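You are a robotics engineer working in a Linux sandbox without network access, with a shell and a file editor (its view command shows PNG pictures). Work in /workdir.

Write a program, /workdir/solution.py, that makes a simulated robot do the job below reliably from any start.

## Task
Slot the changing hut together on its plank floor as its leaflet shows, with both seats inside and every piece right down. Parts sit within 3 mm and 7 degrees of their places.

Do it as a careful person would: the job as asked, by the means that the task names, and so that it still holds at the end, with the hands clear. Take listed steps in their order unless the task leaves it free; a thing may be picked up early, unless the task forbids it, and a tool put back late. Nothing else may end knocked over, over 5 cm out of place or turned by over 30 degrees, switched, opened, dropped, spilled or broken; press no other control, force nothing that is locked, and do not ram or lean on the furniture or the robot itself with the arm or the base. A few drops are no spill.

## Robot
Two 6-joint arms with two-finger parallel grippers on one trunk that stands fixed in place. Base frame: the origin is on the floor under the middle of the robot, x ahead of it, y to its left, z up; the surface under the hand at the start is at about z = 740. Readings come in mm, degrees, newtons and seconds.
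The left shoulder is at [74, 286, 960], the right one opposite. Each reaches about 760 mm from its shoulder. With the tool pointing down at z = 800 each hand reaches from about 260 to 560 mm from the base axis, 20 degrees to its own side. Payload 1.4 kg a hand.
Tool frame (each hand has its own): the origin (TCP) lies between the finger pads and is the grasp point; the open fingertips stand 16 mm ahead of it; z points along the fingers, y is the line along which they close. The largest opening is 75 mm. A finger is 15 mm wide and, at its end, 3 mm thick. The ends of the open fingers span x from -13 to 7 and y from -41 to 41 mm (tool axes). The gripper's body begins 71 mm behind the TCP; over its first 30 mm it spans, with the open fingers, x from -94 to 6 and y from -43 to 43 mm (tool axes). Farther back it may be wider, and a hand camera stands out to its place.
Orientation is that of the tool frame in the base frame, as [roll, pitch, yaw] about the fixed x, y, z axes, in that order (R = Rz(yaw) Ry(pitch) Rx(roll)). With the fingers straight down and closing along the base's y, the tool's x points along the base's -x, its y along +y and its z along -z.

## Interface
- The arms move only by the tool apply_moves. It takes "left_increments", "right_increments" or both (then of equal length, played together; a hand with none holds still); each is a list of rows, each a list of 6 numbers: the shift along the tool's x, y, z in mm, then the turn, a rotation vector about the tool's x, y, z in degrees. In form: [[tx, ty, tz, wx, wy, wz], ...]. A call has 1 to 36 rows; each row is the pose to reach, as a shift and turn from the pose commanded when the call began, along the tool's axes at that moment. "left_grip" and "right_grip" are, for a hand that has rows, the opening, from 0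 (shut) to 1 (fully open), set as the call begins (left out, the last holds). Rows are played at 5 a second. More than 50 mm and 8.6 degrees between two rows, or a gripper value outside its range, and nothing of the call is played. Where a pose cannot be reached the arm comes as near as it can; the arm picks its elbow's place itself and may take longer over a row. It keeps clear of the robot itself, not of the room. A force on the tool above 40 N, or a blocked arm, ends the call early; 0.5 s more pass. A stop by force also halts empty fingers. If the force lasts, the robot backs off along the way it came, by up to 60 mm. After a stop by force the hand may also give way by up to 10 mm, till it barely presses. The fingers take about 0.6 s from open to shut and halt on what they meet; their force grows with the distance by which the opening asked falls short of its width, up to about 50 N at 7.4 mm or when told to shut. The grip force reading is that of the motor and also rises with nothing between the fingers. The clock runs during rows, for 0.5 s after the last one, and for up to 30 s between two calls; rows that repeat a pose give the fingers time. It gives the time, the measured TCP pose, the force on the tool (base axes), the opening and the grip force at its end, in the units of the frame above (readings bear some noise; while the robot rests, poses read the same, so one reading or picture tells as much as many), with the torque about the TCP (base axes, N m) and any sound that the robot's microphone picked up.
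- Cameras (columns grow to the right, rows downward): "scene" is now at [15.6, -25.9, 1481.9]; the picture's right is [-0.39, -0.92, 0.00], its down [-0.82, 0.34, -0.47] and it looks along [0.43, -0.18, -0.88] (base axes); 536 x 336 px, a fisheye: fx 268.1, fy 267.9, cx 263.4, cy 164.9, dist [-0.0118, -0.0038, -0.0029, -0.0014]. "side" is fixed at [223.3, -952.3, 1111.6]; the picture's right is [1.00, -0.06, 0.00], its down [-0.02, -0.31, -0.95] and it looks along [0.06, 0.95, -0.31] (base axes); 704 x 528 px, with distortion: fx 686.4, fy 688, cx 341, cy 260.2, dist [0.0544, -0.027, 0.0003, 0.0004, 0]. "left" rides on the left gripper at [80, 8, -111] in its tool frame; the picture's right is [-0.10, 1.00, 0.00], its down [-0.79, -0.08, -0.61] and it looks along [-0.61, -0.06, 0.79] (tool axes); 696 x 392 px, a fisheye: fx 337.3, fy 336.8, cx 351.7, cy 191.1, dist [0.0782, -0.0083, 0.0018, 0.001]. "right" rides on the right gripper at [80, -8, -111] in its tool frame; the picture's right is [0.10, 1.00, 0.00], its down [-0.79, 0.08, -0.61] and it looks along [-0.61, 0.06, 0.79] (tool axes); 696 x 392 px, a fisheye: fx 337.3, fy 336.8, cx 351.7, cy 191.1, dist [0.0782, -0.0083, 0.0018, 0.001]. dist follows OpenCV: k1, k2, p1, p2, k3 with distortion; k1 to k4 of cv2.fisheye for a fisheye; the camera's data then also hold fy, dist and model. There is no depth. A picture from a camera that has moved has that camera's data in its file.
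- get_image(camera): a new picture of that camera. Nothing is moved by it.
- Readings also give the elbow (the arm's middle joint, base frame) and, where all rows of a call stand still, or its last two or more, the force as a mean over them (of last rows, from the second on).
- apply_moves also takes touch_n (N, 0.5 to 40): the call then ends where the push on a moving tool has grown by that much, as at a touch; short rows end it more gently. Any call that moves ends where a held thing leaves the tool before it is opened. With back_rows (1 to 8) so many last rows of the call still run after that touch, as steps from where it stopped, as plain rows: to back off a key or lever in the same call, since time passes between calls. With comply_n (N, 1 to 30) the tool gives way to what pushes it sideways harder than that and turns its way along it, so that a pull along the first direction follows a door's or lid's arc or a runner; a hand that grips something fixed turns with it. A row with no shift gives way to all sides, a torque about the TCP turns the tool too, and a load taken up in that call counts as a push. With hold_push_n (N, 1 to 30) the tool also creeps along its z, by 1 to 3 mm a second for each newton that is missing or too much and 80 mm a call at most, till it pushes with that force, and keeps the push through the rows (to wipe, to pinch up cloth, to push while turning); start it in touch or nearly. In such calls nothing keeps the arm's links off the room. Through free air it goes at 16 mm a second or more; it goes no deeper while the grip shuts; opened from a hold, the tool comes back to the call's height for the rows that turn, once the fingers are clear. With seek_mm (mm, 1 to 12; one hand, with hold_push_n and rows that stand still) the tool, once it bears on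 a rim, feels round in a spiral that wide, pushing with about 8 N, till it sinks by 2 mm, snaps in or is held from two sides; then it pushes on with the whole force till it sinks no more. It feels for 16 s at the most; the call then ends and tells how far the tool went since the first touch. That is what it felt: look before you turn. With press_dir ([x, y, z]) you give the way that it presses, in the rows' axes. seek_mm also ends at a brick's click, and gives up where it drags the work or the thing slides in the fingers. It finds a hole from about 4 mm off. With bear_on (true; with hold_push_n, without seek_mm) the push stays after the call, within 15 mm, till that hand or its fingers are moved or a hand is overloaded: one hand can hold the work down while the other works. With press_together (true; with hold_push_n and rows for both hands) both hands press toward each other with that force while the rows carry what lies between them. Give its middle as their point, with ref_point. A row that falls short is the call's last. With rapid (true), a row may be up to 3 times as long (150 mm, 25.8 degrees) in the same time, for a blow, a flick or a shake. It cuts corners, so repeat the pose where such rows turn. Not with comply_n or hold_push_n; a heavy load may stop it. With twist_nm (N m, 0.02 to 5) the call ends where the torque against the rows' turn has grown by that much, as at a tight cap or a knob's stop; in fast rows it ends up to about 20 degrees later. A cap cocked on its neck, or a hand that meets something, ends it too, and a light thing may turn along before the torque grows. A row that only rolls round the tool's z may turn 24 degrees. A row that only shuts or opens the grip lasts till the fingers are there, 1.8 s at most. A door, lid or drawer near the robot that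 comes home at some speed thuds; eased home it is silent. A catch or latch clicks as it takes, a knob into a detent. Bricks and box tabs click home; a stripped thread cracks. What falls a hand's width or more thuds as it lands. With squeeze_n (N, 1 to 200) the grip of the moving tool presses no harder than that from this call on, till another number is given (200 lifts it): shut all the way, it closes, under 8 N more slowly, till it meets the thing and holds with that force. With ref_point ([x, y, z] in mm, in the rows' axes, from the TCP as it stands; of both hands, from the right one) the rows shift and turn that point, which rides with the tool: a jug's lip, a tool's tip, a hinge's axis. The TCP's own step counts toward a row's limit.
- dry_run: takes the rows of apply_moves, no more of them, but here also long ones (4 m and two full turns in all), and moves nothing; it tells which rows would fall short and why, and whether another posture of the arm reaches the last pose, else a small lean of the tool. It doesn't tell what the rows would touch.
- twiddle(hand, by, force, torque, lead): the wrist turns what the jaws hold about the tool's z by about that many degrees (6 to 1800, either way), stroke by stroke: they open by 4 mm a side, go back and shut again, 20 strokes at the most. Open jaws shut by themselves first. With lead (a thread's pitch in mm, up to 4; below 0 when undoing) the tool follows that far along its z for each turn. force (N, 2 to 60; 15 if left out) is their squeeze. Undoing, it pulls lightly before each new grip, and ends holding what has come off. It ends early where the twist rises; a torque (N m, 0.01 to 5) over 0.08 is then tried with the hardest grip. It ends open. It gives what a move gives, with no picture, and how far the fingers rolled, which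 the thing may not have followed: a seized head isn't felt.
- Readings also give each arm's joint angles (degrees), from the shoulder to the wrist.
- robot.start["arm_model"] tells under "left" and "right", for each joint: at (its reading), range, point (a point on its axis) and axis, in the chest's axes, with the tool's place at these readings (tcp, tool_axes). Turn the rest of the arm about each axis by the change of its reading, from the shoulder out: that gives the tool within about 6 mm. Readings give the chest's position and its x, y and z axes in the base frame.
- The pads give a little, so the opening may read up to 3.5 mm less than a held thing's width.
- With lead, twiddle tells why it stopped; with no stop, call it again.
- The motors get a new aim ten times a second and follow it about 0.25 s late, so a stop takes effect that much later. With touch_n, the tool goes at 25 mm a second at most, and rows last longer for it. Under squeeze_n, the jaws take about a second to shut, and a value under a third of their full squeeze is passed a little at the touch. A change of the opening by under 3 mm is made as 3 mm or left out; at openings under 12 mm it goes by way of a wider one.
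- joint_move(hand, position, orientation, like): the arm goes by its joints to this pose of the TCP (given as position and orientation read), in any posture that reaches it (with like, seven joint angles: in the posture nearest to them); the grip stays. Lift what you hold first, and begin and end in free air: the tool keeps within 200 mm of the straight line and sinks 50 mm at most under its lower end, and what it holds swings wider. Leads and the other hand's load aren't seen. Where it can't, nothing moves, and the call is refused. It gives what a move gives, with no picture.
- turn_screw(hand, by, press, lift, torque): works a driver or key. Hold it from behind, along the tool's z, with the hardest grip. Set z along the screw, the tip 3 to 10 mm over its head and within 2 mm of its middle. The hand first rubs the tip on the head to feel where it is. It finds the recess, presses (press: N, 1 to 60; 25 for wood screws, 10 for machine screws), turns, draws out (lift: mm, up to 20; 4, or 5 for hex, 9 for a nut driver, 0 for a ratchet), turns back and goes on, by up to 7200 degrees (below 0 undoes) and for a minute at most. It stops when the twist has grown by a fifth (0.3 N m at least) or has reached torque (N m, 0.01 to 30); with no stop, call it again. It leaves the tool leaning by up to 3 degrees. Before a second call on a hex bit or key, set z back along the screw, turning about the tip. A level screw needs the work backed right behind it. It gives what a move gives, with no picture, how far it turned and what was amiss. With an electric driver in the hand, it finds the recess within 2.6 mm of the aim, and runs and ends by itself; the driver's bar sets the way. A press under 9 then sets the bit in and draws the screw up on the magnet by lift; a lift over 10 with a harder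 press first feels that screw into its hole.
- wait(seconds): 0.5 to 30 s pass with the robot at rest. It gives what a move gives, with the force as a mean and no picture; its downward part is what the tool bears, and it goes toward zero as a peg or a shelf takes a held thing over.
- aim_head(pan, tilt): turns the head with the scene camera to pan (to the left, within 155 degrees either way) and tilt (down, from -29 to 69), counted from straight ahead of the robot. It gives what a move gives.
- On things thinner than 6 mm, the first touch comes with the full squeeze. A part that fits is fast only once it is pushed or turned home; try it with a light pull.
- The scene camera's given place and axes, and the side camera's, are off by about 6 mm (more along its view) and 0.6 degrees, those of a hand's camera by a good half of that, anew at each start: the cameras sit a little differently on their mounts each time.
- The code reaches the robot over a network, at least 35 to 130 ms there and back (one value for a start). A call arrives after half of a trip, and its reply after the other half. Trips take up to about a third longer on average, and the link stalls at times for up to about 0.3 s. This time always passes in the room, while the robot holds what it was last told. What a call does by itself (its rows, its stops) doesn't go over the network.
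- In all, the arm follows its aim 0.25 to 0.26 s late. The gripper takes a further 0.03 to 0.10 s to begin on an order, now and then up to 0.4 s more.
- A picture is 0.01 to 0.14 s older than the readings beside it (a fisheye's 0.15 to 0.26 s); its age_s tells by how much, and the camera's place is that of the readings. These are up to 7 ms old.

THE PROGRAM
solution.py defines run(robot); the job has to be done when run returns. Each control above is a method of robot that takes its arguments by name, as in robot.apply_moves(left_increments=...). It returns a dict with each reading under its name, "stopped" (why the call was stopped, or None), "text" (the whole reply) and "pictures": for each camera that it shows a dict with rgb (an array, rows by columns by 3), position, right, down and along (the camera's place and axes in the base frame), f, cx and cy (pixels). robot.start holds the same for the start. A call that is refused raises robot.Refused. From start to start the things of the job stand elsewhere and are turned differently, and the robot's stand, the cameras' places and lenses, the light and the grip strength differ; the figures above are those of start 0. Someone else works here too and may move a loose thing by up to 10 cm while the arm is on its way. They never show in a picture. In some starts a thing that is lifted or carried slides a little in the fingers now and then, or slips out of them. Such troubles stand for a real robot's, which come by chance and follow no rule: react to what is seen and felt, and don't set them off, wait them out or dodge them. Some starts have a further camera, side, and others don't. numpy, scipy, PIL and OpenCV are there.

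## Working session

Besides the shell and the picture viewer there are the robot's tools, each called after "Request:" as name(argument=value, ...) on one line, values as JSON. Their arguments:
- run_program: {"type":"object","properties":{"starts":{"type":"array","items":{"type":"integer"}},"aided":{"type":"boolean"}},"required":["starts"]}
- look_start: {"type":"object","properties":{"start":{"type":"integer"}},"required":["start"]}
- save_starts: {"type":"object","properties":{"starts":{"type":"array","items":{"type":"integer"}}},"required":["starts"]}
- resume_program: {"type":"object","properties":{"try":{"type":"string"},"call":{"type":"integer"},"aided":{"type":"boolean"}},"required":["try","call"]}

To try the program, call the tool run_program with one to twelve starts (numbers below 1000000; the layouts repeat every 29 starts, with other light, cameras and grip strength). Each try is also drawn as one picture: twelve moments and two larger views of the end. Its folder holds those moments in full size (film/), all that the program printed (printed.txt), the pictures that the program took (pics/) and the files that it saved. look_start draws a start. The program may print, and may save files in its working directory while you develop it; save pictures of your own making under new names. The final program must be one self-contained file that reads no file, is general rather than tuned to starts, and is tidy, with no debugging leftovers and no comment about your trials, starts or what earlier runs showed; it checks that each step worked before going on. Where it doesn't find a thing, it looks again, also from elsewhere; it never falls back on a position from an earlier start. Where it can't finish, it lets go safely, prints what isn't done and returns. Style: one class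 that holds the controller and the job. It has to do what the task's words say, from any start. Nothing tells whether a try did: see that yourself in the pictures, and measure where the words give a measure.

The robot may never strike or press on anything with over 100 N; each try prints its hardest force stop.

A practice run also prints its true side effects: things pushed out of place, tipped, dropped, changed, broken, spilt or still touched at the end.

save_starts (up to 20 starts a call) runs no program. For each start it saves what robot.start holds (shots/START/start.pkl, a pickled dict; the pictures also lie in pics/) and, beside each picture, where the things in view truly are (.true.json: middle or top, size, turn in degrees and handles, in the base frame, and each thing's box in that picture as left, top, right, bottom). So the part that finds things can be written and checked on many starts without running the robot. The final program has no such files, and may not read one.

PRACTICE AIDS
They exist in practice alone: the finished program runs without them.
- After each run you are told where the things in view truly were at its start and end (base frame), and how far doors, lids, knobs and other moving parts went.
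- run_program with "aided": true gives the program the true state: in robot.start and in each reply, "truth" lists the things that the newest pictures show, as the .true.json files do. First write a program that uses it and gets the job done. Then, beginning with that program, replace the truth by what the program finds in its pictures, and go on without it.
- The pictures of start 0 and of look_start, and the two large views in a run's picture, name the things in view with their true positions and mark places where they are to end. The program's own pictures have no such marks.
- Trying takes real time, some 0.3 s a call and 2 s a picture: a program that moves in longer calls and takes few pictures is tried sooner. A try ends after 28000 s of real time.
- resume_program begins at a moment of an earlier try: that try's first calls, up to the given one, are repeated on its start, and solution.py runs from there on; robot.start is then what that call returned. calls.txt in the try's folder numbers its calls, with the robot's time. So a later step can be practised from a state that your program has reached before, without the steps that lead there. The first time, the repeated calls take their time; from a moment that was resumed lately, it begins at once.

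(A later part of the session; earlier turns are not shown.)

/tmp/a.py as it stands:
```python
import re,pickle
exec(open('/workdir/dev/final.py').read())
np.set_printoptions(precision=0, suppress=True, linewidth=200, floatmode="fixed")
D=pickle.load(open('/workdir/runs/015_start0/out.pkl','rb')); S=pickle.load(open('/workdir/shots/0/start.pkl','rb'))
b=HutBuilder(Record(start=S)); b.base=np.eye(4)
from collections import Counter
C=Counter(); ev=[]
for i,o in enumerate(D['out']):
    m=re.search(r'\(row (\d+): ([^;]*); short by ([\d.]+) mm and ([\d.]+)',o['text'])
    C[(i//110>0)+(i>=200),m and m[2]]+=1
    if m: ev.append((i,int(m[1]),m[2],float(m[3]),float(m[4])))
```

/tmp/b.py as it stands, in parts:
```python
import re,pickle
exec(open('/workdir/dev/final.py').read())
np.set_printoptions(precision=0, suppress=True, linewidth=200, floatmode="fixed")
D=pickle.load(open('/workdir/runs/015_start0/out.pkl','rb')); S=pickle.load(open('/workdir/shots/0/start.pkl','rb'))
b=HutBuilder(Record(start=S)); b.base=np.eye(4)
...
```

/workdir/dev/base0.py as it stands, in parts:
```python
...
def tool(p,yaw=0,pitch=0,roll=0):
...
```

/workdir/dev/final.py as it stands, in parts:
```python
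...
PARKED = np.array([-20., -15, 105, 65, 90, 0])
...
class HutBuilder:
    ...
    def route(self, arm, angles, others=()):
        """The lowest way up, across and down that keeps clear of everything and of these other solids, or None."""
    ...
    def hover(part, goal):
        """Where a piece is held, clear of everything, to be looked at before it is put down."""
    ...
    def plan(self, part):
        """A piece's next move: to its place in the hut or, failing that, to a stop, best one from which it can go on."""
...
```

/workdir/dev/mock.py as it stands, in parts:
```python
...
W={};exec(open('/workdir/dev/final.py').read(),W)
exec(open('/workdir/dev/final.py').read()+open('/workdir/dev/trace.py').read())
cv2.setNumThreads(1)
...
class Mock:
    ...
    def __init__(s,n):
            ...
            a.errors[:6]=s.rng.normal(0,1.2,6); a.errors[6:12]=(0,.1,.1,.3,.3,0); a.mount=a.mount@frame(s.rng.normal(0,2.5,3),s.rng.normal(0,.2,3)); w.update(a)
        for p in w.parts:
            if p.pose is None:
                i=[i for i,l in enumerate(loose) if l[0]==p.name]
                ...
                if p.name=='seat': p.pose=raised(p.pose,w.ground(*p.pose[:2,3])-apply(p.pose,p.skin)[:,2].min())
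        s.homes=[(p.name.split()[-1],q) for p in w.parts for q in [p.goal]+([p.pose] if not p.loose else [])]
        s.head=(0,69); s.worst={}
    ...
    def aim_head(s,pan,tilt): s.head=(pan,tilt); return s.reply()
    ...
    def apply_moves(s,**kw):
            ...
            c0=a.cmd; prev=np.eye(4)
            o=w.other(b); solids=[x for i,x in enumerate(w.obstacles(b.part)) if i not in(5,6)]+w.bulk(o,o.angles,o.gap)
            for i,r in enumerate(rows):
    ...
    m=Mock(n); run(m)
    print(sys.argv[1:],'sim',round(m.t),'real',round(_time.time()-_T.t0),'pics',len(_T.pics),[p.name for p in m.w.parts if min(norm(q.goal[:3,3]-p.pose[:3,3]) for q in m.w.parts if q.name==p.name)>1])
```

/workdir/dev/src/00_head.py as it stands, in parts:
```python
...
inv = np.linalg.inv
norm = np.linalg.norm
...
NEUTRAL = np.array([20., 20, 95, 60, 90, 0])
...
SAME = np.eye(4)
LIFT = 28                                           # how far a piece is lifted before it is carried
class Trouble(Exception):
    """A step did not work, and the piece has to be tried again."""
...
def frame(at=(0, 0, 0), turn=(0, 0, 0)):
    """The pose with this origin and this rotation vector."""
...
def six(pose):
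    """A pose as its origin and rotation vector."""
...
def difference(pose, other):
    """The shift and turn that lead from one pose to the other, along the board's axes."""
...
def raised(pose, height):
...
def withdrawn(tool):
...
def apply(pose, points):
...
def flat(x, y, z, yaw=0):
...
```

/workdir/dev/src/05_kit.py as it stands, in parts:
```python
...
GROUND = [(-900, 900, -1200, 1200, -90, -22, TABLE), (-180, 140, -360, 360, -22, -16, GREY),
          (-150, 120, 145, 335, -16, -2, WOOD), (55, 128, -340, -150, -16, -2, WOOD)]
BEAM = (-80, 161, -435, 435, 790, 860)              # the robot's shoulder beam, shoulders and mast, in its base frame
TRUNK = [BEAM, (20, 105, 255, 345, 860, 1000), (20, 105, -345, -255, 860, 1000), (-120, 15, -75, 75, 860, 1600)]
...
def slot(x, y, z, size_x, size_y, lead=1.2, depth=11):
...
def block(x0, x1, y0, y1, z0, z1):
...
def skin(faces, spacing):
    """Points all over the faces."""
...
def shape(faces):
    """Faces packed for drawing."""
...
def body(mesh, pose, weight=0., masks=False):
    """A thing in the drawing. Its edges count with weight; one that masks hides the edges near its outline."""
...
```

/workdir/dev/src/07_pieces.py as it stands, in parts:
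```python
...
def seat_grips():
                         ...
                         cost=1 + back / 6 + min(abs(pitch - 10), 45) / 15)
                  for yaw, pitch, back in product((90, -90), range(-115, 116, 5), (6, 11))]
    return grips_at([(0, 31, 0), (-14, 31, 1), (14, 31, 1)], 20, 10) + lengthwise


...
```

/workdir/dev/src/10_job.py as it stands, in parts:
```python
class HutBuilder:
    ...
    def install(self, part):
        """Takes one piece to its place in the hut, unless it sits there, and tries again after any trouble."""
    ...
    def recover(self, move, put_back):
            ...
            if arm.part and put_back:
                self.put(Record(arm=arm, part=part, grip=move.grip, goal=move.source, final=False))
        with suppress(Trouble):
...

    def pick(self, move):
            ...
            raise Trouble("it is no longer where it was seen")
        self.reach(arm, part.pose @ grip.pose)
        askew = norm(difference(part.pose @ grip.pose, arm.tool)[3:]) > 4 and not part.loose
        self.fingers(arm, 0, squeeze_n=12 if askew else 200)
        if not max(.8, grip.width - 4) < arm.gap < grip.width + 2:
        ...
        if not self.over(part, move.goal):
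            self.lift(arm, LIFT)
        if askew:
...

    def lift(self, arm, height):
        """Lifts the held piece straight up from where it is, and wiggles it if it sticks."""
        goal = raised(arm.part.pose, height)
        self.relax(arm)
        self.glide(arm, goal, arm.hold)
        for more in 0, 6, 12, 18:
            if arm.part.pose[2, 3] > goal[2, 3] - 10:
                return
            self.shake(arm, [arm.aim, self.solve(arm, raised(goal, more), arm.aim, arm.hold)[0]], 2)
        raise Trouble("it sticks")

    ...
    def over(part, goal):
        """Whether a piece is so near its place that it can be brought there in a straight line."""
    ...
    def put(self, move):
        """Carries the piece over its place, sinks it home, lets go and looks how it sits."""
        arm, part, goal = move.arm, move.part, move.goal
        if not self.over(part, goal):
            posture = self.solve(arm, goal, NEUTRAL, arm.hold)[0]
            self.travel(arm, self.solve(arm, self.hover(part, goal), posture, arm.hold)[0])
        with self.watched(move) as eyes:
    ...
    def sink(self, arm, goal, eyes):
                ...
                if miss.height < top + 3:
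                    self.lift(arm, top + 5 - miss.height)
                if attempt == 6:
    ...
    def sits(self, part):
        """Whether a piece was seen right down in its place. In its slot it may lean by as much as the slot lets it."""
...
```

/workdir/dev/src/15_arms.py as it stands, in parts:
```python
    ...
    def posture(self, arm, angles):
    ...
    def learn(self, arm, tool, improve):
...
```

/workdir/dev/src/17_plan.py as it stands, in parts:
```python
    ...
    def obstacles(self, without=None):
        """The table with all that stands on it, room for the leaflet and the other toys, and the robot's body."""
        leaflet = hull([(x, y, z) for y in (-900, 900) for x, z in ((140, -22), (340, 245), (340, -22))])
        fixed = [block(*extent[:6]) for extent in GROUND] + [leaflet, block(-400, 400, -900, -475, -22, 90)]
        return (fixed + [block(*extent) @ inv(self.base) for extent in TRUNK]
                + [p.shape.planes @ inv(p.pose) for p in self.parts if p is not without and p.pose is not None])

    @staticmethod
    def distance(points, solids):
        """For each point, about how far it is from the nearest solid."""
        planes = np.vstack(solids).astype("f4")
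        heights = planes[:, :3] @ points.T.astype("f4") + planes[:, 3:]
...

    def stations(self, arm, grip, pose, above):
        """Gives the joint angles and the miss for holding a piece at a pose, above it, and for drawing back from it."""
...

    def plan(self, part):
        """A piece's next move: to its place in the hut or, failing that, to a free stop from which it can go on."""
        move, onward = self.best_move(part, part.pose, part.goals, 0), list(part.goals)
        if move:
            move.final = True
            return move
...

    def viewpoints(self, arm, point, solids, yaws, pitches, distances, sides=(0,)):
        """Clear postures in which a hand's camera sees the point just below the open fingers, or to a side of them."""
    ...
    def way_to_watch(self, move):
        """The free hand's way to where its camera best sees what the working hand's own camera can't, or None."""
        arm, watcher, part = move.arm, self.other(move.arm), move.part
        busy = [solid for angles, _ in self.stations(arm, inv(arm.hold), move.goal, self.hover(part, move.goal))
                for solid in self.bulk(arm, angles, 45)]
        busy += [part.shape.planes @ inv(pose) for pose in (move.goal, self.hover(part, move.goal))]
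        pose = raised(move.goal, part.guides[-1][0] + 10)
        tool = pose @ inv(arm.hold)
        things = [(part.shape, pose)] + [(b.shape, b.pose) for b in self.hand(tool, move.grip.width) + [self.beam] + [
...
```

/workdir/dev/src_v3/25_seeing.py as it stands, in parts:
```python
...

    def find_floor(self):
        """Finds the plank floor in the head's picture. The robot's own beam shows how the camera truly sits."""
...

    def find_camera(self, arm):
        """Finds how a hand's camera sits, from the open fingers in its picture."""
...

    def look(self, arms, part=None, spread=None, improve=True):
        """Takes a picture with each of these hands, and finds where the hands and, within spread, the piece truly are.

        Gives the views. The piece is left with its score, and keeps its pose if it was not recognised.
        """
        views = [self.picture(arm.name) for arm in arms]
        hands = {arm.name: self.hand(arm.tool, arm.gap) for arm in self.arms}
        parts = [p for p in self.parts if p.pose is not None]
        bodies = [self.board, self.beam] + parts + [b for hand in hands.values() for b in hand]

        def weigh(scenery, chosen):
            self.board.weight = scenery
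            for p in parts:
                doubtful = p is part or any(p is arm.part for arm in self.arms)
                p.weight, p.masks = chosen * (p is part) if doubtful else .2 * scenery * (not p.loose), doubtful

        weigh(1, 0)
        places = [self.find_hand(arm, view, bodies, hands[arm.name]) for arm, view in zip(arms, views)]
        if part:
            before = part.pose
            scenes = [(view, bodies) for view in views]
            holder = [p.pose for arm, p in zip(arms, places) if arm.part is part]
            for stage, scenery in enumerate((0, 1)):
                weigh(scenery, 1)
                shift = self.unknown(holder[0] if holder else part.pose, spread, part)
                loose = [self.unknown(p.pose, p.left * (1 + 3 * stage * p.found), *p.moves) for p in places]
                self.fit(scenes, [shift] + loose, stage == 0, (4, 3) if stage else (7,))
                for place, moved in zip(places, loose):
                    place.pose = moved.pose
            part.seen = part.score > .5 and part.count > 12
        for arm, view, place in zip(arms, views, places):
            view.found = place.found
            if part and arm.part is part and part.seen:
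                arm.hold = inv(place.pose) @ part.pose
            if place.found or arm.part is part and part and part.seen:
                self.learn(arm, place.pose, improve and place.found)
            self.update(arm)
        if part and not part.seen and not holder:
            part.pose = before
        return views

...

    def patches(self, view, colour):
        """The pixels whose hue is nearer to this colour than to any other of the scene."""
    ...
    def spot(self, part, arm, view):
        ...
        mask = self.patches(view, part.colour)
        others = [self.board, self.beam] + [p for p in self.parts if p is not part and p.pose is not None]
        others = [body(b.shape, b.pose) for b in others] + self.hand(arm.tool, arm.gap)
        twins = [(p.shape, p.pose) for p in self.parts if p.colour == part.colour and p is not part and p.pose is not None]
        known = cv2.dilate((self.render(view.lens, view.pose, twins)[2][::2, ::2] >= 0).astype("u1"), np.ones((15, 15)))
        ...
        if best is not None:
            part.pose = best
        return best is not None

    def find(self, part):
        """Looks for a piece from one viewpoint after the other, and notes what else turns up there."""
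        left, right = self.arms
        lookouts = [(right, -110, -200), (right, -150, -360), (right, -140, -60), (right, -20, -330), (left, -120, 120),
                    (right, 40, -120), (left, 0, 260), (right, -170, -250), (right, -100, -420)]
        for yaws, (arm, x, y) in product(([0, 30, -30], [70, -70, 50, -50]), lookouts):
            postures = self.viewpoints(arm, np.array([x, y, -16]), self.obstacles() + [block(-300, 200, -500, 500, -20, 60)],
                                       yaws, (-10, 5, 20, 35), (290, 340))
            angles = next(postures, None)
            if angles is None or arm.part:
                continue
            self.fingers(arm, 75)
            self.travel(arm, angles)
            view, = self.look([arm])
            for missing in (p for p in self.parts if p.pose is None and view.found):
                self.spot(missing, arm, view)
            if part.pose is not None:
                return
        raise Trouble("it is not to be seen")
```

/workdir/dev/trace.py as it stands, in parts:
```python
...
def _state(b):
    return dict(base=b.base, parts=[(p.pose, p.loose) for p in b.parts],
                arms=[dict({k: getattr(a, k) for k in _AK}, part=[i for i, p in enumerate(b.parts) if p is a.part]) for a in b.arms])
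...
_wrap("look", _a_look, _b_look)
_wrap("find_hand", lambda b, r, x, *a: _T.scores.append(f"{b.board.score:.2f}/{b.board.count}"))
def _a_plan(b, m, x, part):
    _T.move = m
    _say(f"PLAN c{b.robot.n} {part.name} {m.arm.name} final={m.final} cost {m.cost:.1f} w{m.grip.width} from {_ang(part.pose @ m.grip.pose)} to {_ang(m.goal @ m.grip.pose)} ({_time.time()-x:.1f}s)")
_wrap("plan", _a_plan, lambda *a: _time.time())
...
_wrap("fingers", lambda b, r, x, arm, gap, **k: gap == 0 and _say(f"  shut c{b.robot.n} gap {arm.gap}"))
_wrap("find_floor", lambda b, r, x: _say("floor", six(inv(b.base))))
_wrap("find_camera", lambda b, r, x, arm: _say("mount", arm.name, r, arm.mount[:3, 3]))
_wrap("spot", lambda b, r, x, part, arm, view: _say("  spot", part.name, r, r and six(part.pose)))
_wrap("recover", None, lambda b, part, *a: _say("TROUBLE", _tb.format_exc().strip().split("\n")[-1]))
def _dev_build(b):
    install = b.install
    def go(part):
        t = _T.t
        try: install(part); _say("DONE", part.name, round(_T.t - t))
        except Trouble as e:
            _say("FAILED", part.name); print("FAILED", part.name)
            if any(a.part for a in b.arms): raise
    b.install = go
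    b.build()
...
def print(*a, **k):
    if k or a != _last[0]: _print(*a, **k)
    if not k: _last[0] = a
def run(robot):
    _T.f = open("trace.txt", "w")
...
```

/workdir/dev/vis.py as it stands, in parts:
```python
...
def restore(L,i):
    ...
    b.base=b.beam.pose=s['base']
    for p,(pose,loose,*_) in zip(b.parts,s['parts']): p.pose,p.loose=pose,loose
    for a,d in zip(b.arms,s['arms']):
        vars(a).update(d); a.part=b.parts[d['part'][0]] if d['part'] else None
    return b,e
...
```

```bash
cd /workdir; cat > /tmp/ed.py <<'E'
import sys; sys.path.insert(0,'/workdir/dev')
from sub import sub
s=open('/workdir/dev/src/17_plan.py').read()
a=s.index('        move, onward = self.best_move'); b=s.index('    def viewpoints')
s=s[:a]+'''        move = self.best_move(part, part.pose, part.goals, 0)
        if move:
            return move
        solids, onward = self.obstacles(part), part.goals
        for kind in part.stops:
            free = [stop for stop in kind if norm(difference(part.pose, stop)) > 15
                    and self.distance(apply(raised(stop, 22), part.skin), solids).min() > 3]
            untried = free
            for _ in range(4):
                move = self.best_move(part, part.pose, untried, 12)
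                if not move:
                    break
                if self.best_move(part, move.goal, onward, 99):
                    return move
                untried = [stop for stop in untried if stop is not move.goal]
            onward = onward + free
        raise Trouble("no hand can take it to its place")

'''+s[b:]
open('/workdir/dev/src/17_plan.py','w').write(s)
J='10_job.py'
sub(J,"goal=move.source, final=False))","goal=move.source))")
sub(J,'''        arm, part, goal = move.arm, move.part, move.goal
        if not self.over(part, goal):
            posture''','''        arm, part, goal = move.arm, move.part, move.goal
        final = any(goal is place for place in part.goals)
        if not self.over(part, goal):
            posture''')
sub(J,"move.final","final",3)
s=open('/workdir/dev/src/25_seeing.py').read()
a=s.index('    def find_floor'); b=s.index('    def find_camera')
s=s[:a]+'''    def find_board(self):
        """Finds the work board in the head's picture. The robot's own beam shows how the camera truly sits."""
        for pan, tilt, yaws in (0, 69, [0]), (-15, 62, [0, -8, 8]), (15, 62, [0, -16, 16]):
            self.robot.aim_head(pan=pan, tilt=tilt)
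            view = self.picture("scene")
            results = []
            for yaw, x, y in product(yaws, (360, 440, 520), (-120, -30, 60)):
                view.pose = view.reading
                board, floor = (body(thing.shape, flat(x, y, 762, yaw), 1) for thing in (self.board, self.floor))
                beam = body(self.beam.shape, SAME, 0, True)
                scene = [(view, [board, floor, beam])]
                self.fit(scene, [self.unknown(board.pose, (20, 20, 2, .2, .2, 1.5), board, floor)], True, (5, 3))
                beam.weight = .5
                self.fit(scene, [self.unknown(board.pose, (15, 15, 1, .1, .1, 1), board, floor),
                                 self.unknown(view.pose, (5, 5, 7, .5, .5, .5), view)], False, (8, 4, 3))
                results.append((self.share([board, floor]), board.pose))
            score, pose = max(results, key=lambda result: result[0])
            if score > .45:
                self.base = self.beam.pose = inv(pose)
                return
        raise Trouble("the work board is not to be seen")

    @staticmethod
    def share(bodies):
        """The share of these bodies' edges that the last fit has found."""
        return sum(b.score * b.count for b in bodies) / max(sum(b.count for b in bodies), 1)

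'''+s[b:]
a=s.index('    def look('); b=s.index('    def patches')
s=s[:a]+'''    def look(self, arms, part=None, spread=None, improve=True):
        """Takes a picture with each of these hands, and finds where the hands and, within spread, the piece truly are.

        Gives the views. A piece that is not recognised keeps its pose and no longer counts as seen.
        """
        views = [self.picture(arm.name) for arm in arms]
        hands = {arm.name: self.hand(arm.tool, arm.gap) for arm in self.arms}
        parts = [p for p in self.parts if p.pose is not None]
        bodies = [self.board, self.beam] + parts + [b for hand in hands.values() for b in hand]
        floor = self.floor.pose

        def weigh(scenery, chosen):
            self.board.weight = scenery
            for p in parts:
                p.masks = p is part or not p.seen or self.holder(p) is not None
                p.weight = chosen * (p is part) if p.masks else scenery * (.01 if p.loose else p.trust)

        places = []
        for arm, view in zip(arms, views):
            weigh(1, 0)
            places.append(self.find_hand(arm, view, bodies, hands[arm.name]))
            for p in parts:
                if places[-1].found and (p.loose or p is self.floor) and p.count > 50 and p.score < .3:
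                    p.seen = False
        if part:
            self.find_piece(part, spread, [(view, bodies) for view in views], dict(zip((a.name for a in arms), places)), weigh)
        for arm, view, place in zip(arms, views, places):
            view.found = place.found
            if part and part.seen and arm.part is part:
                arm.hold = inv(place.pose) @ part.pose
            if place.found or part and part.seen:
                self.learn(arm, place.pose, improve and place.found)
            self.update(arm)
        self.carry_along(floor, part)
        return views

    def find_hand(self, arm, view, bodies, hand):
        """Moves a hand, with its camera and its piece, till the scene lies on its picture. The floor may have slid."""
        view.pose = arm.tool @ arm.mount
        moves = [view] + hand + [arm.part] * bool(arm.part)
        things, firm = moves + [self.floor], [b for b in bodies if b.weight >= 1]
        before = [thing.pose for thing in things]
        own = np.kron(np.eye(2), arm.tool[:3, :3])
        spread = np.linalg.cholesky(own.T @ self.spread(arm) @ own)
        best = Record(pose=arm.tool, left=spread, moves=moves, found=False, worth=.55, poses=before, scores=[])
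        for scale, slide in (1, .3), (2.5, .3), (1.5, 4):
            place = self.unknown(arm.tool, scale * spread, *moves)
            floor = self.unknown(self.floor.pose, (slide, slide, 0, 0, 0, slide / 4), self.floor)
            self.fit([(view, bodies)], [place, floor], True, (6, 3) if norm(spread[:3]) < 5 else (8, 4, 3))
            vars(place).update(found=True, worth=self.share(firm) - .02 * (scale + slide - 1.3),
                               poses=[thing.pose for thing in things])
            if place.worth > best.worth and sum(b.count for b in firm) > 60:
                best = place
            for thing, pose in zip(things, before):
                thing.pose = pose
            if best is place and all(b.score > .6 for b in firm if b.count > 40):
                break
        for thing, pose in zip(things, best.poses):
            thing.pose = pose
        return best

    def find_piece(self, part, spread, scenes, places, weigh):
        """Moves a piece till it lies on the pictures: at first alone, then together with the hands."""
        before, holder = part.pose, self.holder(part)
        for scenery in 0, 1:
            weigh(scenery, 1)
            shift = self.unknown(places[holder.name].pose if holder else part.pose, spread, part)
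            hands = [self.unknown(p.pose, p.left * (1 + 3 * scenery * p.found), *p.moves) for p in places.values()]
            self.fit(scenes, [shift] + hands, not scenery, (4, 3) if scenery else (7,))
            for place, moved in zip(places.values(), hands):
                place.pose = moved.pose
        part.seen = bool(part.score > .5 and part.count > 12)
        if not part.seen:
            part.pose = before

    def on_floor(self, pose):
        return (np.abs(inv(self.floor.pose) @ pose)[:2, 3] < (95, 110)).all()

    def carry_along(self, before, fitted):
        """Moves what is on the plank floor as the floor has moved, and the places on a piece as that piece has."""
        after, self.floor.pose = self.floor.pose, before
        shift = after @ inv(before)
        for part in self.steps:
            if part is not fitted and not part.loose and not self.holder(part) and self.on_floor(part.pose):
                part.pose = shift @ part.pose
            for place in filter(self.on_floor, part.goals + sum(part.stops, [])):
                place[:] = shift @ place
                if part.host and not part.host.loose:
                    place[:3, 3] = apply(part.host.pose, (0, 0, 48.5))
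        self.floor.pose = after

'''+s[b:]
s=s.replace('''    @staticmethod
    def ground(x, y):
        return max(top for x0, x1, y0, y1, _, top, _ in GROUND if x0 < x < x1 and y0 < y < y1)
''','''    def ground(self, x, y):
        tops = [top for x0, x1, y0, y1, _, top, _ in GROUND if x0 < x < x1 and y0 < y < y1]
        return 0 if self.on_floor(flat(x, y, 0)) else max(tops)
''')
s=s.replace('''        others = [self.board, self.beam] + [p for p in self.parts if p is not part and p.pose is not None]
''','''        others = [self.board, self.beam] + [p for p in self.parts if p.seen]
''').replace("if p.colour == part.colour and p is not part and p.pose is not None]","if p.colour == part.colour and p.seen]")
s=s.replace('''            part.pose = best
        return best is not None
''','''            part.pose, part.seen, part.loose = best, True, True
''')
a=s.index('    def find(self')
s=s[:a]+'''    def find(self, part):
        """Looks for a piece where it was last, then from one lookout after the other, and notes what else turns up."""
        left, right = self.arms
        spots = [(right, -110, -200), (right, -150, -360), (right, -140, -60), (right, -20, -330), (left, -120, 120),
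                 (right, 40, -120), (left, 0, 260), (right, -170, -250), (right, -100, -420)]
        spots = [(arm, np.array([x, y, -16])) for arm, x, y in spots] * bool(part.lies)
        if part.pose is not None:
            middle = apply(part.pose, part.skin.mean(0))
            spots = [(arm, middle) for arm in (self.arms if middle[1] > 0 else (right, left))] + spots
        spread = (30, 30, .1, .1, .1, 6) if part is self.floor else (3, 3, 2, 2, 2, 3)
        for yaws, (arm, point) in product(([0, 30, -30], [70, -70, 50, -50]), spots):
            angles = None if arm.part else next(self.lookouts(arm, point, yaws, (-10, 5, 20, 35)), None)
            if angles is None:
                continue
            self.fingers(arm, 75)
            self.travel(arm, angles)
            view, = self.look([arm], None if part.pose is None else part, spread)
            for missing in self.steps:
                if view.found and missing.lies and not missing.seen and not self.holder(missing):
                    self.spot(missing, arm, view)
            if part.seen:
                return
        raise Trouble(f"the {part.name} is not to be seen")
'''
open('/workdir/dev/src/25_seeing.py','w').write(s)
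t=open('/workdir/dev/trace.py').read()
t=t.replace("parts=[(p.pose, p.loose) for p in b.parts]","parts=[(p.pose, p.loose, p.seen, [g.copy() for g in p.goals]) for p in b.parts]")
t=t.replace('f"{b.board.score:.2f}/{b.board.count}"','f"{b.board.score:.2f}/{b.board.count},{b.floor.score:.2f}/{b.floor.count}" + (f",R{b.parts[-2].score:.2f}/{b.parts[-2].count}" if b.parts[-2].weight >= 1 else "")')
t=t.replace("final={m.final} cost {m.cost:.1f}","final={any(m.goal is g for g in part.goals)} cost {m.grip.cost:.1f}")
t=t.replace('_wrap("find_floor", lambda b, r, x: _say("floor"','_wrap("find_board", lambda b, r, x: _say("floor"')
t=t.replace('''_say("  spot", part.name, r, r and six(part.pose))''','''_say("  spot", part.name, part.seen and six(part.pose))''')
t=t.replace('''_wrap("recover", None, lambda b, part, *a: _say("TROUBLE", _tb.format_exc().strip().split("\\n")[-1]))
''','''_wrap("put", None, lambda b, m: setattr(_T, "move", m))
_wrap("find", None, lambda b, part: _say("FIND", part.name))
_wrap("opening", lambda b, r, x, *a: _say("    opening", r))
''')
t=t.replace('''        t = _T.t
        try: install(part); _say("DONE", part.name, round(_T.t - t))
''','''        t = _T.t
        if b.sits(part): return
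        try: install(part); _say("DONE", part.name, round(_T.t - t), "floor", six(b.floor.pose))
''').replace('''            if any(a.part for a in b.arms): raise
''','''            part.hopeless = True
            if any(a.part for a in b.arms): raise
''').replace("if b.sits(part): return","if b.sits(part) or hasattr(part, 'hopeless'): return")
t=t.replace('''    if k or a != _last[0]: _print(*a, **k)
''','''    if k or a != _last[0]: _print(*a, **k)
    if not k and str(a[0]).startswith("The ") and ": " in a[0]: _say("TROUBLE", a[0])
''')
open('/workdir/dev/trace.py','w').write(t)
t=open('/workdir/dev/vis.py').read()
t=t.replace("for p,(pose,loose,*_) in zip(b.parts,s['parts']): p.pose,p.loose=pose,loose","""old=len(s['parts'])<len(b.parts)
    for p,(pose,loose,*m) in zip(b.parts[old:],s['parts']):
        p.pose,p.loose=pose,loose; p.seen=m[0] if m else pose is not None
        if m: p.goals=m[1]
    e=dict(e,part=[i+old for i in e['part']])""").replace("b.parts[d['part'][0]] if","b.parts[d['part'][0]+old] if")
open('/workdir/dev/vis.py','w').write(t)
t=open('/workdir/dev/mock.py').read()
t=t.replace("for p in w.parts for q in [p.goal]+","for p in w.steps for q in p.goals[:1]+").replace("for p in w.parts:\n                        P=","for p in w.steps:\n                        P=")
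t=t.replace("[p.name for p in m.w.parts if min(norm(q.goal[:3,3]-p.pose[:3,3]) for q in m.w.parts if q.name==p.name)>1]","[p.name for p in m.w.steps if min(norm(q.goals[0][:3,3]-p.pose[:3,3]) for q in m.w.steps if q.name==p.name)>1]")
t=t.replace("if i not in(5,6)]+w.bulk(o,o.angles,o.gap)","if i not in(4,5)]+[x.shape.planes@inv(x.pose) for x in w.hand(o.tool,o.gap)]")
open('/workdir/dev/mock.py','w').write(t)
E
python3 /tmp/ed.py; dev/build.sh; cat /tmp/a.py > /tmp/b.py; cat >> /tmp/b.py <<'E'
b.beam.pose=b.base
for kind in 'other','body':
  R=[];Fr=[]
  for i,row,why,mm,dg in ev:
    if kind not in why or row<10: continue
    o=D['out'][i]; arm=b.arms[o['arm']=='right']; other=b.other(arm)
    solids=b.bulk(other,o['other'],75)+[block(*e) for e in TRUNK]
    q0,q1=o['path'][row-2:row]; step=norm(b.posture(arm,q0).read[:3,3]-b.posture(arm,q1).read[:3,3])
    R.append(b.clearance(arm,q1+(q0-q1)*min(mm/step,1),75,solids))
  print(kind,np.sort(R)[::-1][:20],np.median(R))
E
python3 /tmp/b.py
```

```text
other [ 17.  17.  16.  -7.  -7.  -7. -10. -10. -12. -12. -15. -16. -16. -17. -18. -19. -20. -20. -21. -21.] -36.150187074748516
body [-0. -1. -1. -1. -1. -1. -1. -1. -1. -1. -1. -2. -2. -2. -2. -2. -2. -2. -2. -2.] -4.8010101318359375
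```

```bash
cd /workdir; cat /tmp/a.py > /tmp/b.py; cat >> /tmp/b.py <<'E'
b.beam.pose=b.base
for i,row,why,mm,dg in ev:
    if 'other' not in why or row<10: continue
    o=D['out'][i]; arm=b.arms[o['arm']=='right']; other=b.other(arm)
    solids=b.bulk(other,o['other'],75)
    q0,q1=o['path'][row-2:row]; step=norm(b.posture(arm,q0).read[:3,3]-b.posture(arm,q1).read[:3,3])
    c=b.clearance(arm,q1+(q0-q1)*min(mm/step,1),75,solids)
    if c>0: print(i,row,mm,dg,round(step),c,b.clearance(arm,q1,75,solids),b.posture(arm,q1).points[2:5].ravel(),b.posture(other,o['other']).points[2:5].ravel(),o['text'][:150])
E
python3 /tmp/b.py
cat > dev/seats.py <<'E'
# seats.py [N...]: plans the seats of layouts, with true places
import sys,os,time
args=sys.argv[1:]; sys.argv=['x','0']
exec(open('/workdir/dev/mock.py').read().split("if __name__")[0])
exec(open('/workdir/dev/final.py').read())
def world(n):
    w=Mock(n).w
    for a in w.arms: a.errors[:]=0; a.aim=a.angles=PARKED; a.gap=30; w.update(a)
    for p in w.parts: p.seen=True
    return w
def chain(w,p):
    s=''
    for k in range(4):
        t=time.time()
        try: m=w.plan(p)
        except (Trouble,W['Trouble']) as e: return s+f' NONE({time.time()-t:.0f}s)'
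        final=any(m.goal is g for g in p.goals); a=m.arm
        a.gap=w.opening(a,p,m.grip,m.postures[0]); r1=w.route(a,m.postures[2]); gap=a.gap
        a.aim=a.angles=m.postures[1]; a.part=p; a.hold=inv(m.grip.pose); a.gap=m.grip.width
        r2=w.route(a,list(w.stations(a,m.grip.pose,m.goal,w.hover(p,m.goal)))[1][0]); a.part=None; a.aim=a.angles=PARKED
        f=lambda T:' '.join(_ang(T).split(']')[1].split()[:2])
        s+=f" | {a.name[0]} w{m.grip.width}/{gap:.0f} {f(p.pose@m.grip.pose)} -> {'' if final else (m.goal[:2,3].round().tolist(),round(np.degrees(np.arccos(m.goal[2,2]))))} {f(m.goal@m.grip.pose)}{'' if r1 else ' NOWAY1'}{'' if r2 else ' NOWAY2'} {time.time()-t:.0f}s"
        if final: p.pose=m.goal; p.loose=False; return s
        lie=max(p.lies or [SAME],key=lambda l:l[2,:3]@m.goal[2,:3]); p.pose=flat(*m.goal[:2,3],w.ground(*m.goal[:2,3]),np.degrees(np.arctan2(m.goal[1,0],m.goal[0,0])))@lie if p.lies else m.goal
    return s+' LOOP'
if __name__=='__main__':
  for n in map(int,args or range(29)):
    w=world(n)
    for p in w.steps[:2]: print(n,(inv(w.base)@p.pose)[:2,3].round(),chain(w,p),flush=True)
E
(python3 dev/seats.py 7 8 9 10 26 15 4 11 23 28 > /tmp/s1.txt 2>&1 & python3 dev/seats.py 0 1 2 3 5 6 12 13 14 16 17 18 19 20 21 22 24 25 27 > /tmp/s2.txt 2>&1; wait); cat /tmp/s1.txt; grep -v "^[0-9]* \[[^]]*\]  | [rl] w20[^|]* [0-3]s$" /tmp/s2.txt
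```

```text
277 34 7.0 0.0 11 15.906150817871094 13.244300842285156 [ 101.  207. 1211.  203.  -22. 1181.  218.  -56. 1106.] [ 251. -180. 1125.  456.  -52. 1199.  496.  -26. 1130.] left hand would fall short: row 34, 35, 36 (row 34: the arm would meet the other arm; short by 7.0 mm and 0.0 degrees; no clear posture reaches the la
299 34 15.0 0.0 12 17.29092120002298 12.303402889476104 [  86.  252. 1222.  197.   47. 1318.  231.  -15. 1272.] [ 251. -180. 1125.  456.  -52. 1199.  496.  -26. 1130.] left hand would fall short: row 34, 35, 36 (row 34: the arm would meet the other arm; short by 15.0 mm and 0.0 degrees; no clear posture reaches the l
327 32 5.0 0.0 10 17.245498657226562 14.649833679199219 [ 103.  228. 1216.  232.   13. 1239.  259.  -33. 1174.] [ 251. -180. 1125.  456.  -52. 1199.  496.  -26. 1130.] left hand would fall short: row 32, 33, 34, 35, 36 (row 32: the arm would meet the other arm; short by 5.0 mm and 0.0 degrees; no clear posture reache
7 [ 222.0 -304.0]  | r w20/42 y-79 p10 ->  y90 p10 1s
7 [ 168.0 -404.0]  NONE(5s)
8 [ 223.0 -181.0]  | l w20/56 y-3 p0 ->  y-90 p-0 2s
8 [ 219.0 -300.0]  NONE(2s)
9 [ 199.0 -255.0]  NONE(2s)
9 [ 235.0 -408.0]  | r w20/56 y-16 p0 ->  y-90 p-0 1s
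10 [ 292.0 -330.0]  | r w20/56 y-2 p0 ->  y-90 p-0 0s
10 [ 279.0 -520.0]  | r w46/82 y-113 p30 -> ([-45.0, 0.0], 12) y150 p-43 3s | r w20/56 y60 p10 ->  y-90 p10 1s
26 [ 241.0 -255.0]  | r w20/56 y41 p-0 ->  y90 p-0 2s
26 [ 315.0 -421.0]  NONE(3s)
15 [ 216.0 -116.0]  | l w46/82 y23 p-0 ->  y0 p-0 1s
15 [ 190.0 -243.0]  | r w20/44 y16 p-10 -> ([-45.0, 0.0], 0) y0 p-10 2s | r w20/56 y0 p10 ->  y90 p10 0s
4 [ 190.0 -244.0]  | r w46/68 y-19 p-5 ->  y0 p-5 2s
4 [ 192.0 -341.0]  | r w46/82 y13 p-15 ->  y0 p-15 2s
11 [ 194.0 -144.0]  | l w46/58 y39 p-15 ->  y-0 p-15 1s
11 [ 187.0 -288.0]  NONE(4s)
23 [212.0 -47.0]  | l w20/56 y28 p0 ->  y-90 p-0 1s
23 [ 186.0 -125.0]  NONE(3s)
28 [ 226.0 -289.0]  | r w20/44 y-86 p10 ->  y90 p10 1s
28 [ 202.0 -409.0]  | r w46/82 y2 p0 ->  y0 p-0 1s
0 [ 215.0 -405.0]  | r w46/82 y-0 p-0 ->  y-0 p-0 1s
1 [ 359.0 -307.0]  | r w46/82 y67 p35 ->  y0 p35 2s
1 [ 334.0 -439.0]  | r w46/82 y-7 p25 ->  y0 p25 3s
3 [ 343.0 -365.0]  | r w46/82 y16 p30 ->  y-0 p30 3s
5 [ 215.0 -405.0]  | r w46/82 y-0 p-0 ->  y-0 p-0 1s
6 [ 203.0 -140.0]  | r w46/80 y-4 p5 ->  y-0 p5 1s
13 [ 369.0 -163.0]  | r w46/82 y56 p40 ->  y-0 p40 3s
13 [ 365.0 -305.0]  | r w46/82 y0 p30 ->  y0 p30 2s
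14 [ 298.0 -286.0]  | l w46/82 y-127 p30 ->  y0 p30 2s
18 [ 361.0 -369.0]  | r w46/82 y-37 p30 ->  y0 p30 2s
21 [ 298.0 -112.0]  | l w46/82 y-137 p30 ->  y-0 p30 3s
27 [ 244.0 -183.0]  | l w46/72 y-78 p20 ->  y-0 p20 2s
```

```bash
cd /workdir; cat > /tmp/why.py <<'E'
import sys
a=sys.argv[1:]; sys.argv=['x']
exec(open('/workdir/dev/seats.py').read().split("if __name__")[0])
for spec in a:
    n,k=map(int,spec.split(':')); w=world(n); p=w.steps[k]
    if k: w.steps[0].pose=w.steps[0].goals[0]
    solids=w.obstacles(p); out=[]
    names=['table','board','rack','rack','leaflet','toys','beam','shL','shR','mast']+[q.name for q in w.parts if q is not p]
    for g in p.grips:
        T=p.pose@g.pose
        if T[2,2]>-.3: continue
        for arm in w.arms:
            worst=(99,'')
            for i,((q,miss),tilt) in enumerate(zip(w.stations(arm,g.pose,p.pose,raised(p.pose,LIFT)),(16,21,20))):
                if norm(miss[:3])>1 or norm(miss[3:])>tilt: worst=(-100-norm(miss),f'st{i} ik {miss[:3].round()} {norm(miss[3:]):.0f}'); break
                r=w.clearance(arm,q,g.width+12,solids)
                if r<worst[0]:
                    own=w.clearance(arm,q,g.width+12,[block(900,901,0,1,0,1)])
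                    worst=(r,f'st{i} tilt{norm(miss[3:]):.0f} '+('own' if own<=r else names[np.argmin([w.clearance(arm,q,g.width+12,[s]) for s in solids])]))
            out.append((worst[0],arm.name[0],g.width,_ang(T),worst[1]))
    out.sort(reverse=True); print(spec,(inv(w.base)@p.pose)[:2,3].round(),'top faces',p.pose[:3,2],'feasible',sum(o[0]>.5 for o in out))
    for o in out[:7]: print('   ',round(o[0],1),*o[1:])
E
python3 /tmp/why.py 7:1 8:1 9:0 26:1 11:1 23:1
```

```text
Traceback (most recent call last):
  File "/tmp/why.py", line 3, in <module>
    exec(open('/workdir/dev/seats.py').read().split("if __name__")[0])
    ~~~~^^^^^^^^^^^^^^^^^^^^^^^^^^^^^^^^^^^^^^^^^^^^^^^^^^^^^^^^^^^^^^
  File "<string>", line 4
    exec(open('/workdir/dev/mock.py').read().split("
                                                   ^
SyntaxError: unterminated string literal (detected at line 4)
```

```bash
cd /workdir; sed -i 's|split("if __name__")\[0\])|split("\\nif __name__")[0])|' /tmp/why.py; python3 /tmp/why.py 7:1 8:1 9:0 26:1 11:1 23:1
```

```text
7:1 [ 168.0 -404.0] top faces [0.0 0.0 1.0] feasible 0
    -7.4 r 46 [-189.5 -373.8    9.4] y5 p-25 r0 st1 tilt0 own
    -7.5 r 46 [-189.2 -373.8   14.6] y5 p-15 r0 st1 tilt0 own
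    -7.5 r 46 [-190.1 -373.8   14.8] y5 p-10 r0 st1 tilt0 own
    -7.5 r 46 [-191.0 -373.9   15.0] y5 p-5 r0 st1 tilt0 own
    -7.6 r 46 [-190.0 -373.8    9.6] y5 p-20 r0 st1 tilt0 own
    -7.7 r 46 [-190.5 -373.9    9.8] y5 p-15 r0 st1 tilt0 own
    -7.8 r 46 [-191.0 -373.9    9.9] y5 p-10 r0 st1 tilt0 own
8:1 [ 219.0 -300.0] top faces [-0.2 -1.0  0.1] feasible 0
    -2.7 r 46 [-146.2 -392.8   -1.1] y76 p-15 r0 st1 tilt0 own
    -3.0 r 46 [-146.5 -394.1   -6.0] y76 p-15 r0 st1 tilt0 own
    -4.2 r 46 [-146.4 -393.7   -0.9] y76 p-10 r0 st1 tilt0 own
    -4.4 r 46 [-146.6 -394.6   -5.9] y76 p-10 r0 st1 tilt0 own
    -5.7 r 46 [-146.7 -394.7   -0.8] y76 p-5 r0 st1 tilt0 own
    -5.8 r 46 [-146.8 -395.1   -5.8] y76 p-5 r0 st1 tilt0 own
    -6.5 r 46 [-146.0 -391.9   -1.4] y76 p-20 r0 st0 tilt0 roof
9:0 [ 199.0 -255.0] top faces [ 1.0 -0.1  0.1] feasible 0
    -1.1 r 46 [-184.2 -178.8   -0.8] y-8 p-5 r0 st0 tilt0 board
    -1.3 r 46 [-181.4 -179.2   -1.4] y-8 p-20 r0 st0 tilt0 board
    -1.4 r 46 [-183.3 -178.9   -0.9] y-8 p-10 r0 st0 tilt0 board
    -1.7 r 46 [-182.3 -179.1   -1.1] y-8 p-15 r0 st0 tilt0 board
    -2.1 r 46 [-184.6 -178.7   -5.8] y-8 p-5 r0 st0 tilt0 board
    -2.4 r 46 [-185.2 -178.7   -0.8] y-8 p-0 r0 st2 tilt0 own
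    -2.7 r 46 [-183.6 -178.9   -6.0] y-8 p-15 r0 st0 tilt0 board
26:1 [ 315.0 -421.0] top faces [0.3 1.0 0.1] feasible 0
    -1.3 r 46 [ -87.4 -365.6   -0.8] y-106 p5 r0 st0 tilt0 board
    -1.6 r 46 [ -87.7 -366.5   -5.8] y-106 p-0 r0 st0 tilt0 toys
    -1.6 r 46 [ -87.7 -366.5   -0.8] y-106 p-0 r0 st0 tilt0 toys
    -1.7 r 46 [ -87.6 -366.0   -5.8] y-106 p5 r0 st0 tilt0 board
    -1.7 r 46 [ -87.2 -364.7   -0.9] y-106 p10 r0 st0 tilt0 board
    -2.1 r 46 [ -86.9 -363.8   -1.1] y-106 p15 r0 st0 tilt0 board
    -2.2 r 46 [ -87.4 -365.5   -5.9] y-106 p10 r0 st0 tilt0 board
11:1 [ 187.0 -288.0] top faces [0.0 0.0 1.0] feasible 0
    -4.0 r 46 [-170.1 -355.6   20.3] y39 p-20 r0 st1 tilt0 own
    -4.1 r 46 [-169.4 -355.1   20.0] y39 p-25 r-0 st1 tilt0 own
    -5.2 l 46 [-169.4 -355.1   20.0] y39 p-25 r-0 st0 tilt4 roof
    -5.3 r 46 [-171.4 -356.7   15.6] y39 p-20 r0 st1 tilt0 own
    -5.3 l 46 [-170.1 -355.6   20.3] y39 p-20 r0 st1 tilt6 own
    -5.4 r 46 [-170.8 -356.2   20.6] y39 p-15 r0 st1 tilt0 own
    -5.8 r 46 [-171.0 -356.4   15.4] y39 p-25 r-0 st1 tilt0 own
23:1 [ 186.0 -125.0] top faces [0.0 0.0 1.0] feasible 0
    -2.7 r 20 [-164.3 -205.1   15.0] y-46 p-20 r0 st0 tilt0 roof
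    -5.4 r 20 [-164.3 -205.1   15.0] y-46 p-10 r-0 st0 tilt0 own
    -5.6 l 20 [-164.3 -205.1   15.0] y-46 p-10 r-0 st0 tilt1 own
    -6.6 r 46 [-170.7 -191.8   20.0] y44 p-25 r0 st1 tilt0 own
    -6.6 l 46 [-170.7 -191.8   20.0] y44 p-25 r0 st1 tilt0 own
    -6.7 r 46 [-170.0 -191.2   19.5] y44 p-30 r-0 st1 tilt0 own
    -6.7 l 46 [-170.0 -191.2   19.5] y44 p-30 r-0 st1 tilt0 own
```

```bash
cd /workdir; cat > /tmp/ed.py <<'E'
import sys; sys.path.insert(0,'/workdir/dev')
from sub import sub
P='17_plan.py'
s=open('/workdir/dev/src/'+P).read()
a=s.index('    def stations'); b=s.index('    def plan(')
s=s[:a]+'''    @staticmethod
    def lifted(part, tool):
        """The tool after a piece is lifted: a loose one along the fingers, any other straight out of its slot."""
        return tool @ frame((0, 0, -LIFT)) if part.loose else raised(tool, LIFT)

    def stations(self, arm, tool, above):
        """Gives the joint angles and the miss for the tool at a grip, above it, and drawn back from it."""
        angles = NEUTRAL
        for pose in tool, above, withdrawn(tool):
            angles, miss = self.solve(arm, pose, angles)
            yield angles, miss

    def rate(self, arm, tool, above, width, give, care, solids):
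        """The cost of the postures at one end of a move: how tilted and stretched they are, and how tight the room."""
        cost, postures = 0, []
        for (angles, miss), tilt, weight in zip(self.stations(arm, tool, above), (give, give + 5, 20), (1, .3, 0)):
            reached = norm(miss[:3]) < 1 and norm(miss[3:]) < tilt
            room = self.clearance(arm, angles, width + 12, solids) if reached else 0
            if room < .5:
                return np.inf, None
            cost += 8 * norm(miss[3:]) / tilt + weight * (care * (max(75 - angles[2], 0) / 18) ** 2 + 8 / (room + 1))
            postures.append(angles)
        return cost, postures

    def taking(self, arm, part, source, grip, solids):
        """The move's first half. Close to the beam the hand may lean away from it; a loose piece follows the pads."""
        cramped = part.loose and (inv(self.base) @ source)[0, 3] < BEAM[1] + 90
        for lean in (0, 10, 20)[:3 if cramped else 1]:
            approach = grip.pose @ frame(turn=(np.copysign(lean, (source @ grip.pose)[0, 1]), 0, 0))
            tool = source @ approach
            cost, postures = self.rate(arm, tool, self.lifted(part, tool), grip.width, 16 - lean / 2, .4, solids)
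            if postures:
                return Record(arm=arm, part=part, grip=grip, source=source, approach=approach, postures=postures,
                              cost=grip.cost + cost + lean / 3)
        return None

    def best_move(self, part, source, goals, enough):
        """The best hand and grip to take a piece to one of these goals, or one whose cost is low enough; else None."""
        solids = self.obstacles(part)
        best, least = None, np.inf
        for grip, arm in product(sorted(part.grips, key=lambda grip: grip.cost), self.arms):
            if least < max(enough, grip.cost + 1):
                break
            downward = [goal for goal in goals if max((source @ grip.pose)[2, 2], (goal @ grip.pose)[2, 2]) < -.3]
            move = downward and self.taking(arm, part, source, grip, solids)
            for goal in downward:
                if move and least > max(enough, move.cost + 1):
                    cost = move.cost + self.rate(arm, goal @ grip.pose, self.hover(part, goal) @ grip.pose, grip.width,
                                                 part.give, 1, solids)[0]
                    if cost < least:
                        best, least, move.goal = move, cost, goal
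        return best

'''+s[b:]
s=s.replace('''self.stations(arm, inv(arm.hold), move.goal, self.hover(part, move.goal))
''','''self.stations(arm, move.goal @ grip, self.hover(part, move.goal) @ grip)
''').replace('''        arm, watcher, part = move.arm, self.other(move.arm), move.part
''','''        arm, watcher, part, grip = move.arm, self.other(move.arm), move.part, inv(move.arm.hold)
''').replace("tool = pose @ inv(arm.hold)","tool = pose @ grip")
s=s.replace('''        fixed = [block(*extent[:6]) for extent in GROUND] + [leaflet, block(-400, 400, -900, -475, -22, 90)]
''','''        fixed = [block(*extent[:6]) + (0, 0, 0, 2) for extent in GROUND] + [leaflet, block(-400, 400, -900, -475, -22, 90)]
''').replace('''room for the leaflet and the other toys, and the robot's body."""''','''room for the leaflet and the other toys, and the robot's body.

        The table and the board are taken a little smaller, as the fingertips may brush them.
        """''')
open('/workdir/dev/src/'+P,'w').write(s)
J='10_job.py'
sub(J,'''        self.reach(arm, part.pose @ grip.pose)
        askew = norm(difference(part.pose @ grip.pose, arm.tool)[3:]) > 4 and not part.loose
''','''        self.reach(arm, part.pose @ move.approach)
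        askew = norm(difference(part.pose @ move.approach, arm.tool)[3:]) > 4 and not part.loose
''')
sub(J,"self.lift(arm, LIFT)","self.lift(arm, self.lifted(part, arm.tool))")
sub(J,"self.lift(arm, top + 5 - miss.height)","self.lift(arm, raised(arm.tool, top + 5 - miss.height))")
sub(J,'''    def lift(self, arm, height):
        """Lifts the held piece straight up from where it is, and wiggles it if it sticks."""
        goal = raised(arm.part.pose, height)
        self.relax(arm)
        self.glide(arm, goal, arm.hold)
        for more in 0, 6, 12, 18:
            if arm.part.pose[2, 3] > goal[2, 3] - 10:
                return
            self.shake(arm, [arm.aim, self.solve(arm, raised(goal, more), arm.aim, arm.hold)[0]], 2)
''','''    def lift(self, arm, goal):
        """Raises the tool from where it truly is to the goal, and wiggles it if its piece sticks."""
        self.relax(arm)
        self.glide(arm, goal)
        for more in 0, 6, 12, 18:
            if arm.tool[2, 3] > goal[2, 3] - 10:
                return
            self.shake(arm, [arm.aim, self.solve(arm, raised(goal, more), arm.aim)[0]], 2)
''')
sub('07_pieces.py',"range(-115, 116, 5), (6, 11))]","range(-115, 116, 5), (6, 11, 15))\n                  if back < 15 or abs(pitch) > 55]")
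s=open('/workdir/dev/seats.py').read()
s=s.replace("w.stations(a,m.grip.pose,m.goal,w.hover(p,m.goal))","w.stations(a,m.goal@m.grip.pose,w.hover(p,m.goal)@m.grip.pose)").replace("f(p.pose@m.grip.pose)","f(p.pose@m.approach)").replace(".split()[:2]",".split()[:3]").replace("w{m.grip.width}/{gap:.0f}","w{m.grip.width}/{gap:.0f} c{m.cost:.0f}")
open('/workdir/dev/seats.py','w').write(s)
E
python3 /tmp/ed.py; dev/build.sh; (python3 dev/seats.py 7 8 9 10 26  > /tmp/s1.txt 2>&1 & python3 dev/seats.py 15 4 11 23 28 > /tmp/s2.txt 2>&1; wait); cat /tmp/s1.txt /tmp/s2.txt
```

```text
7 [ 222.0 -304.0]  | r w20/42 c3 y-79 p10 r-0 ->  y90 p10 r0 3s
7 [ 168.0 -404.0]  | r w46/58 c9 y5 p-25 r10 -> ([-45.0, 0.0], 0) y90 p-25 r0 10s | r w20/56 c1 y0 p10 r0 ->  y90 p10 r0 1s
8 [ 223.0 -181.0]  | l w20/56 c4 y-3 p0 r0 ->  y-90 p-0 r0 4s
8 [ 219.0 -300.0]  | r w46/58 c11 y76 p-0 r10 -> ([-45.0, 0.0], 85) y90 p-0 r0 9s | r w46/82 c8 y90 p30 r0 -> ([-45.0, 0.0], 12) y-60 p-43 r0 3s | l w20/56 c1 y-150 p10 r0 ->  y-90 p10 r0 0s
9 [ 199.0 -255.0]  | r w46/82 c11 y-8 p-20 r0 -> ([-45.0, 0.0], 12) y60 p53 r0 3s | r w20/56 c1 y-30 p10 r0 ->  y90 p10 r0 1s
9 [ 235.0 -408.0]  | r w20/56 c1 y-16 p0 r0 ->  y-90 p-0 r0 1s
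10 [ 292.0 -330.0]  | r w20/56 c1 y-2 p0 r0 ->  y-90 p-0 r0 1s
10 [ 279.0 -520.0]  | r w46/82 c10 y-113 p35 r0 -> ([-45.0, 0.0], 12) y120 p-38 r0 3s | r w20/56 c1 y30 p10 r0 ->  y-90 p10 r0 1s
26 [ 241.0 -255.0]  | r w20/56 c2 y41 p-0 r-0 ->  y90 p-0 r0 5s
26 [ 315.0 -421.0]  | r w46/82 c11 y-106 p25 r0 -> ([-45.0, 0.0], 12) y150 p-48 r0 3s | r w20/56 c1 y60 p10 r0 ->  y90 p10 r0 1s
15 [ 216.0 -116.0]  | l w46/82 c3 y23 p-0 r-0 ->  y0 p-0 r-0 2s
15 [ 190.0 -243.0]  | r w20/32 c9 y16 p-20 r0 ->  y90 p-20 r0 5s
4 [ 190.0 -244.0]  | r w46/68 c4 y-19 p-5 r0 ->  y0 p-5 r0 5s
4 [ 192.0 -341.0]  | r w46/82 c5 y13 p-15 r-0 ->  y0 p-15 r-0 6s
11 [ 194.0 -144.0]  | l w46/58 c7 y39 p-15 r0 ->  y-0 p-15 r0 5s
11 [ 187.0 -288.0]  | r w20/40 c11 y-51 p-0 r-20 ->  y90 p-0 r0 5s
23 [212.0 -47.0]  | l w20/56 c1 y28 p0 r0 ->  y-90 p-0 r0 1s
23 [ 186.0 -125.0]  | r w20/38 c8 y-46 p-10 r-10 -> ([-45.0, 0.0], 0) y180 p-10 r0 5s | l w20/56 c1 y0 p10 r0 ->  y-90 p10 r0 0s
28 [ 226.0 -289.0]  | r w20/44 c1 y-86 p10 r0 ->  y90 p10 r0 1s
28 [ 202.0 -409.0]  | r w46/82 c3 y2 p0 r-0 ->  y0 p-0 r-0 3s
```

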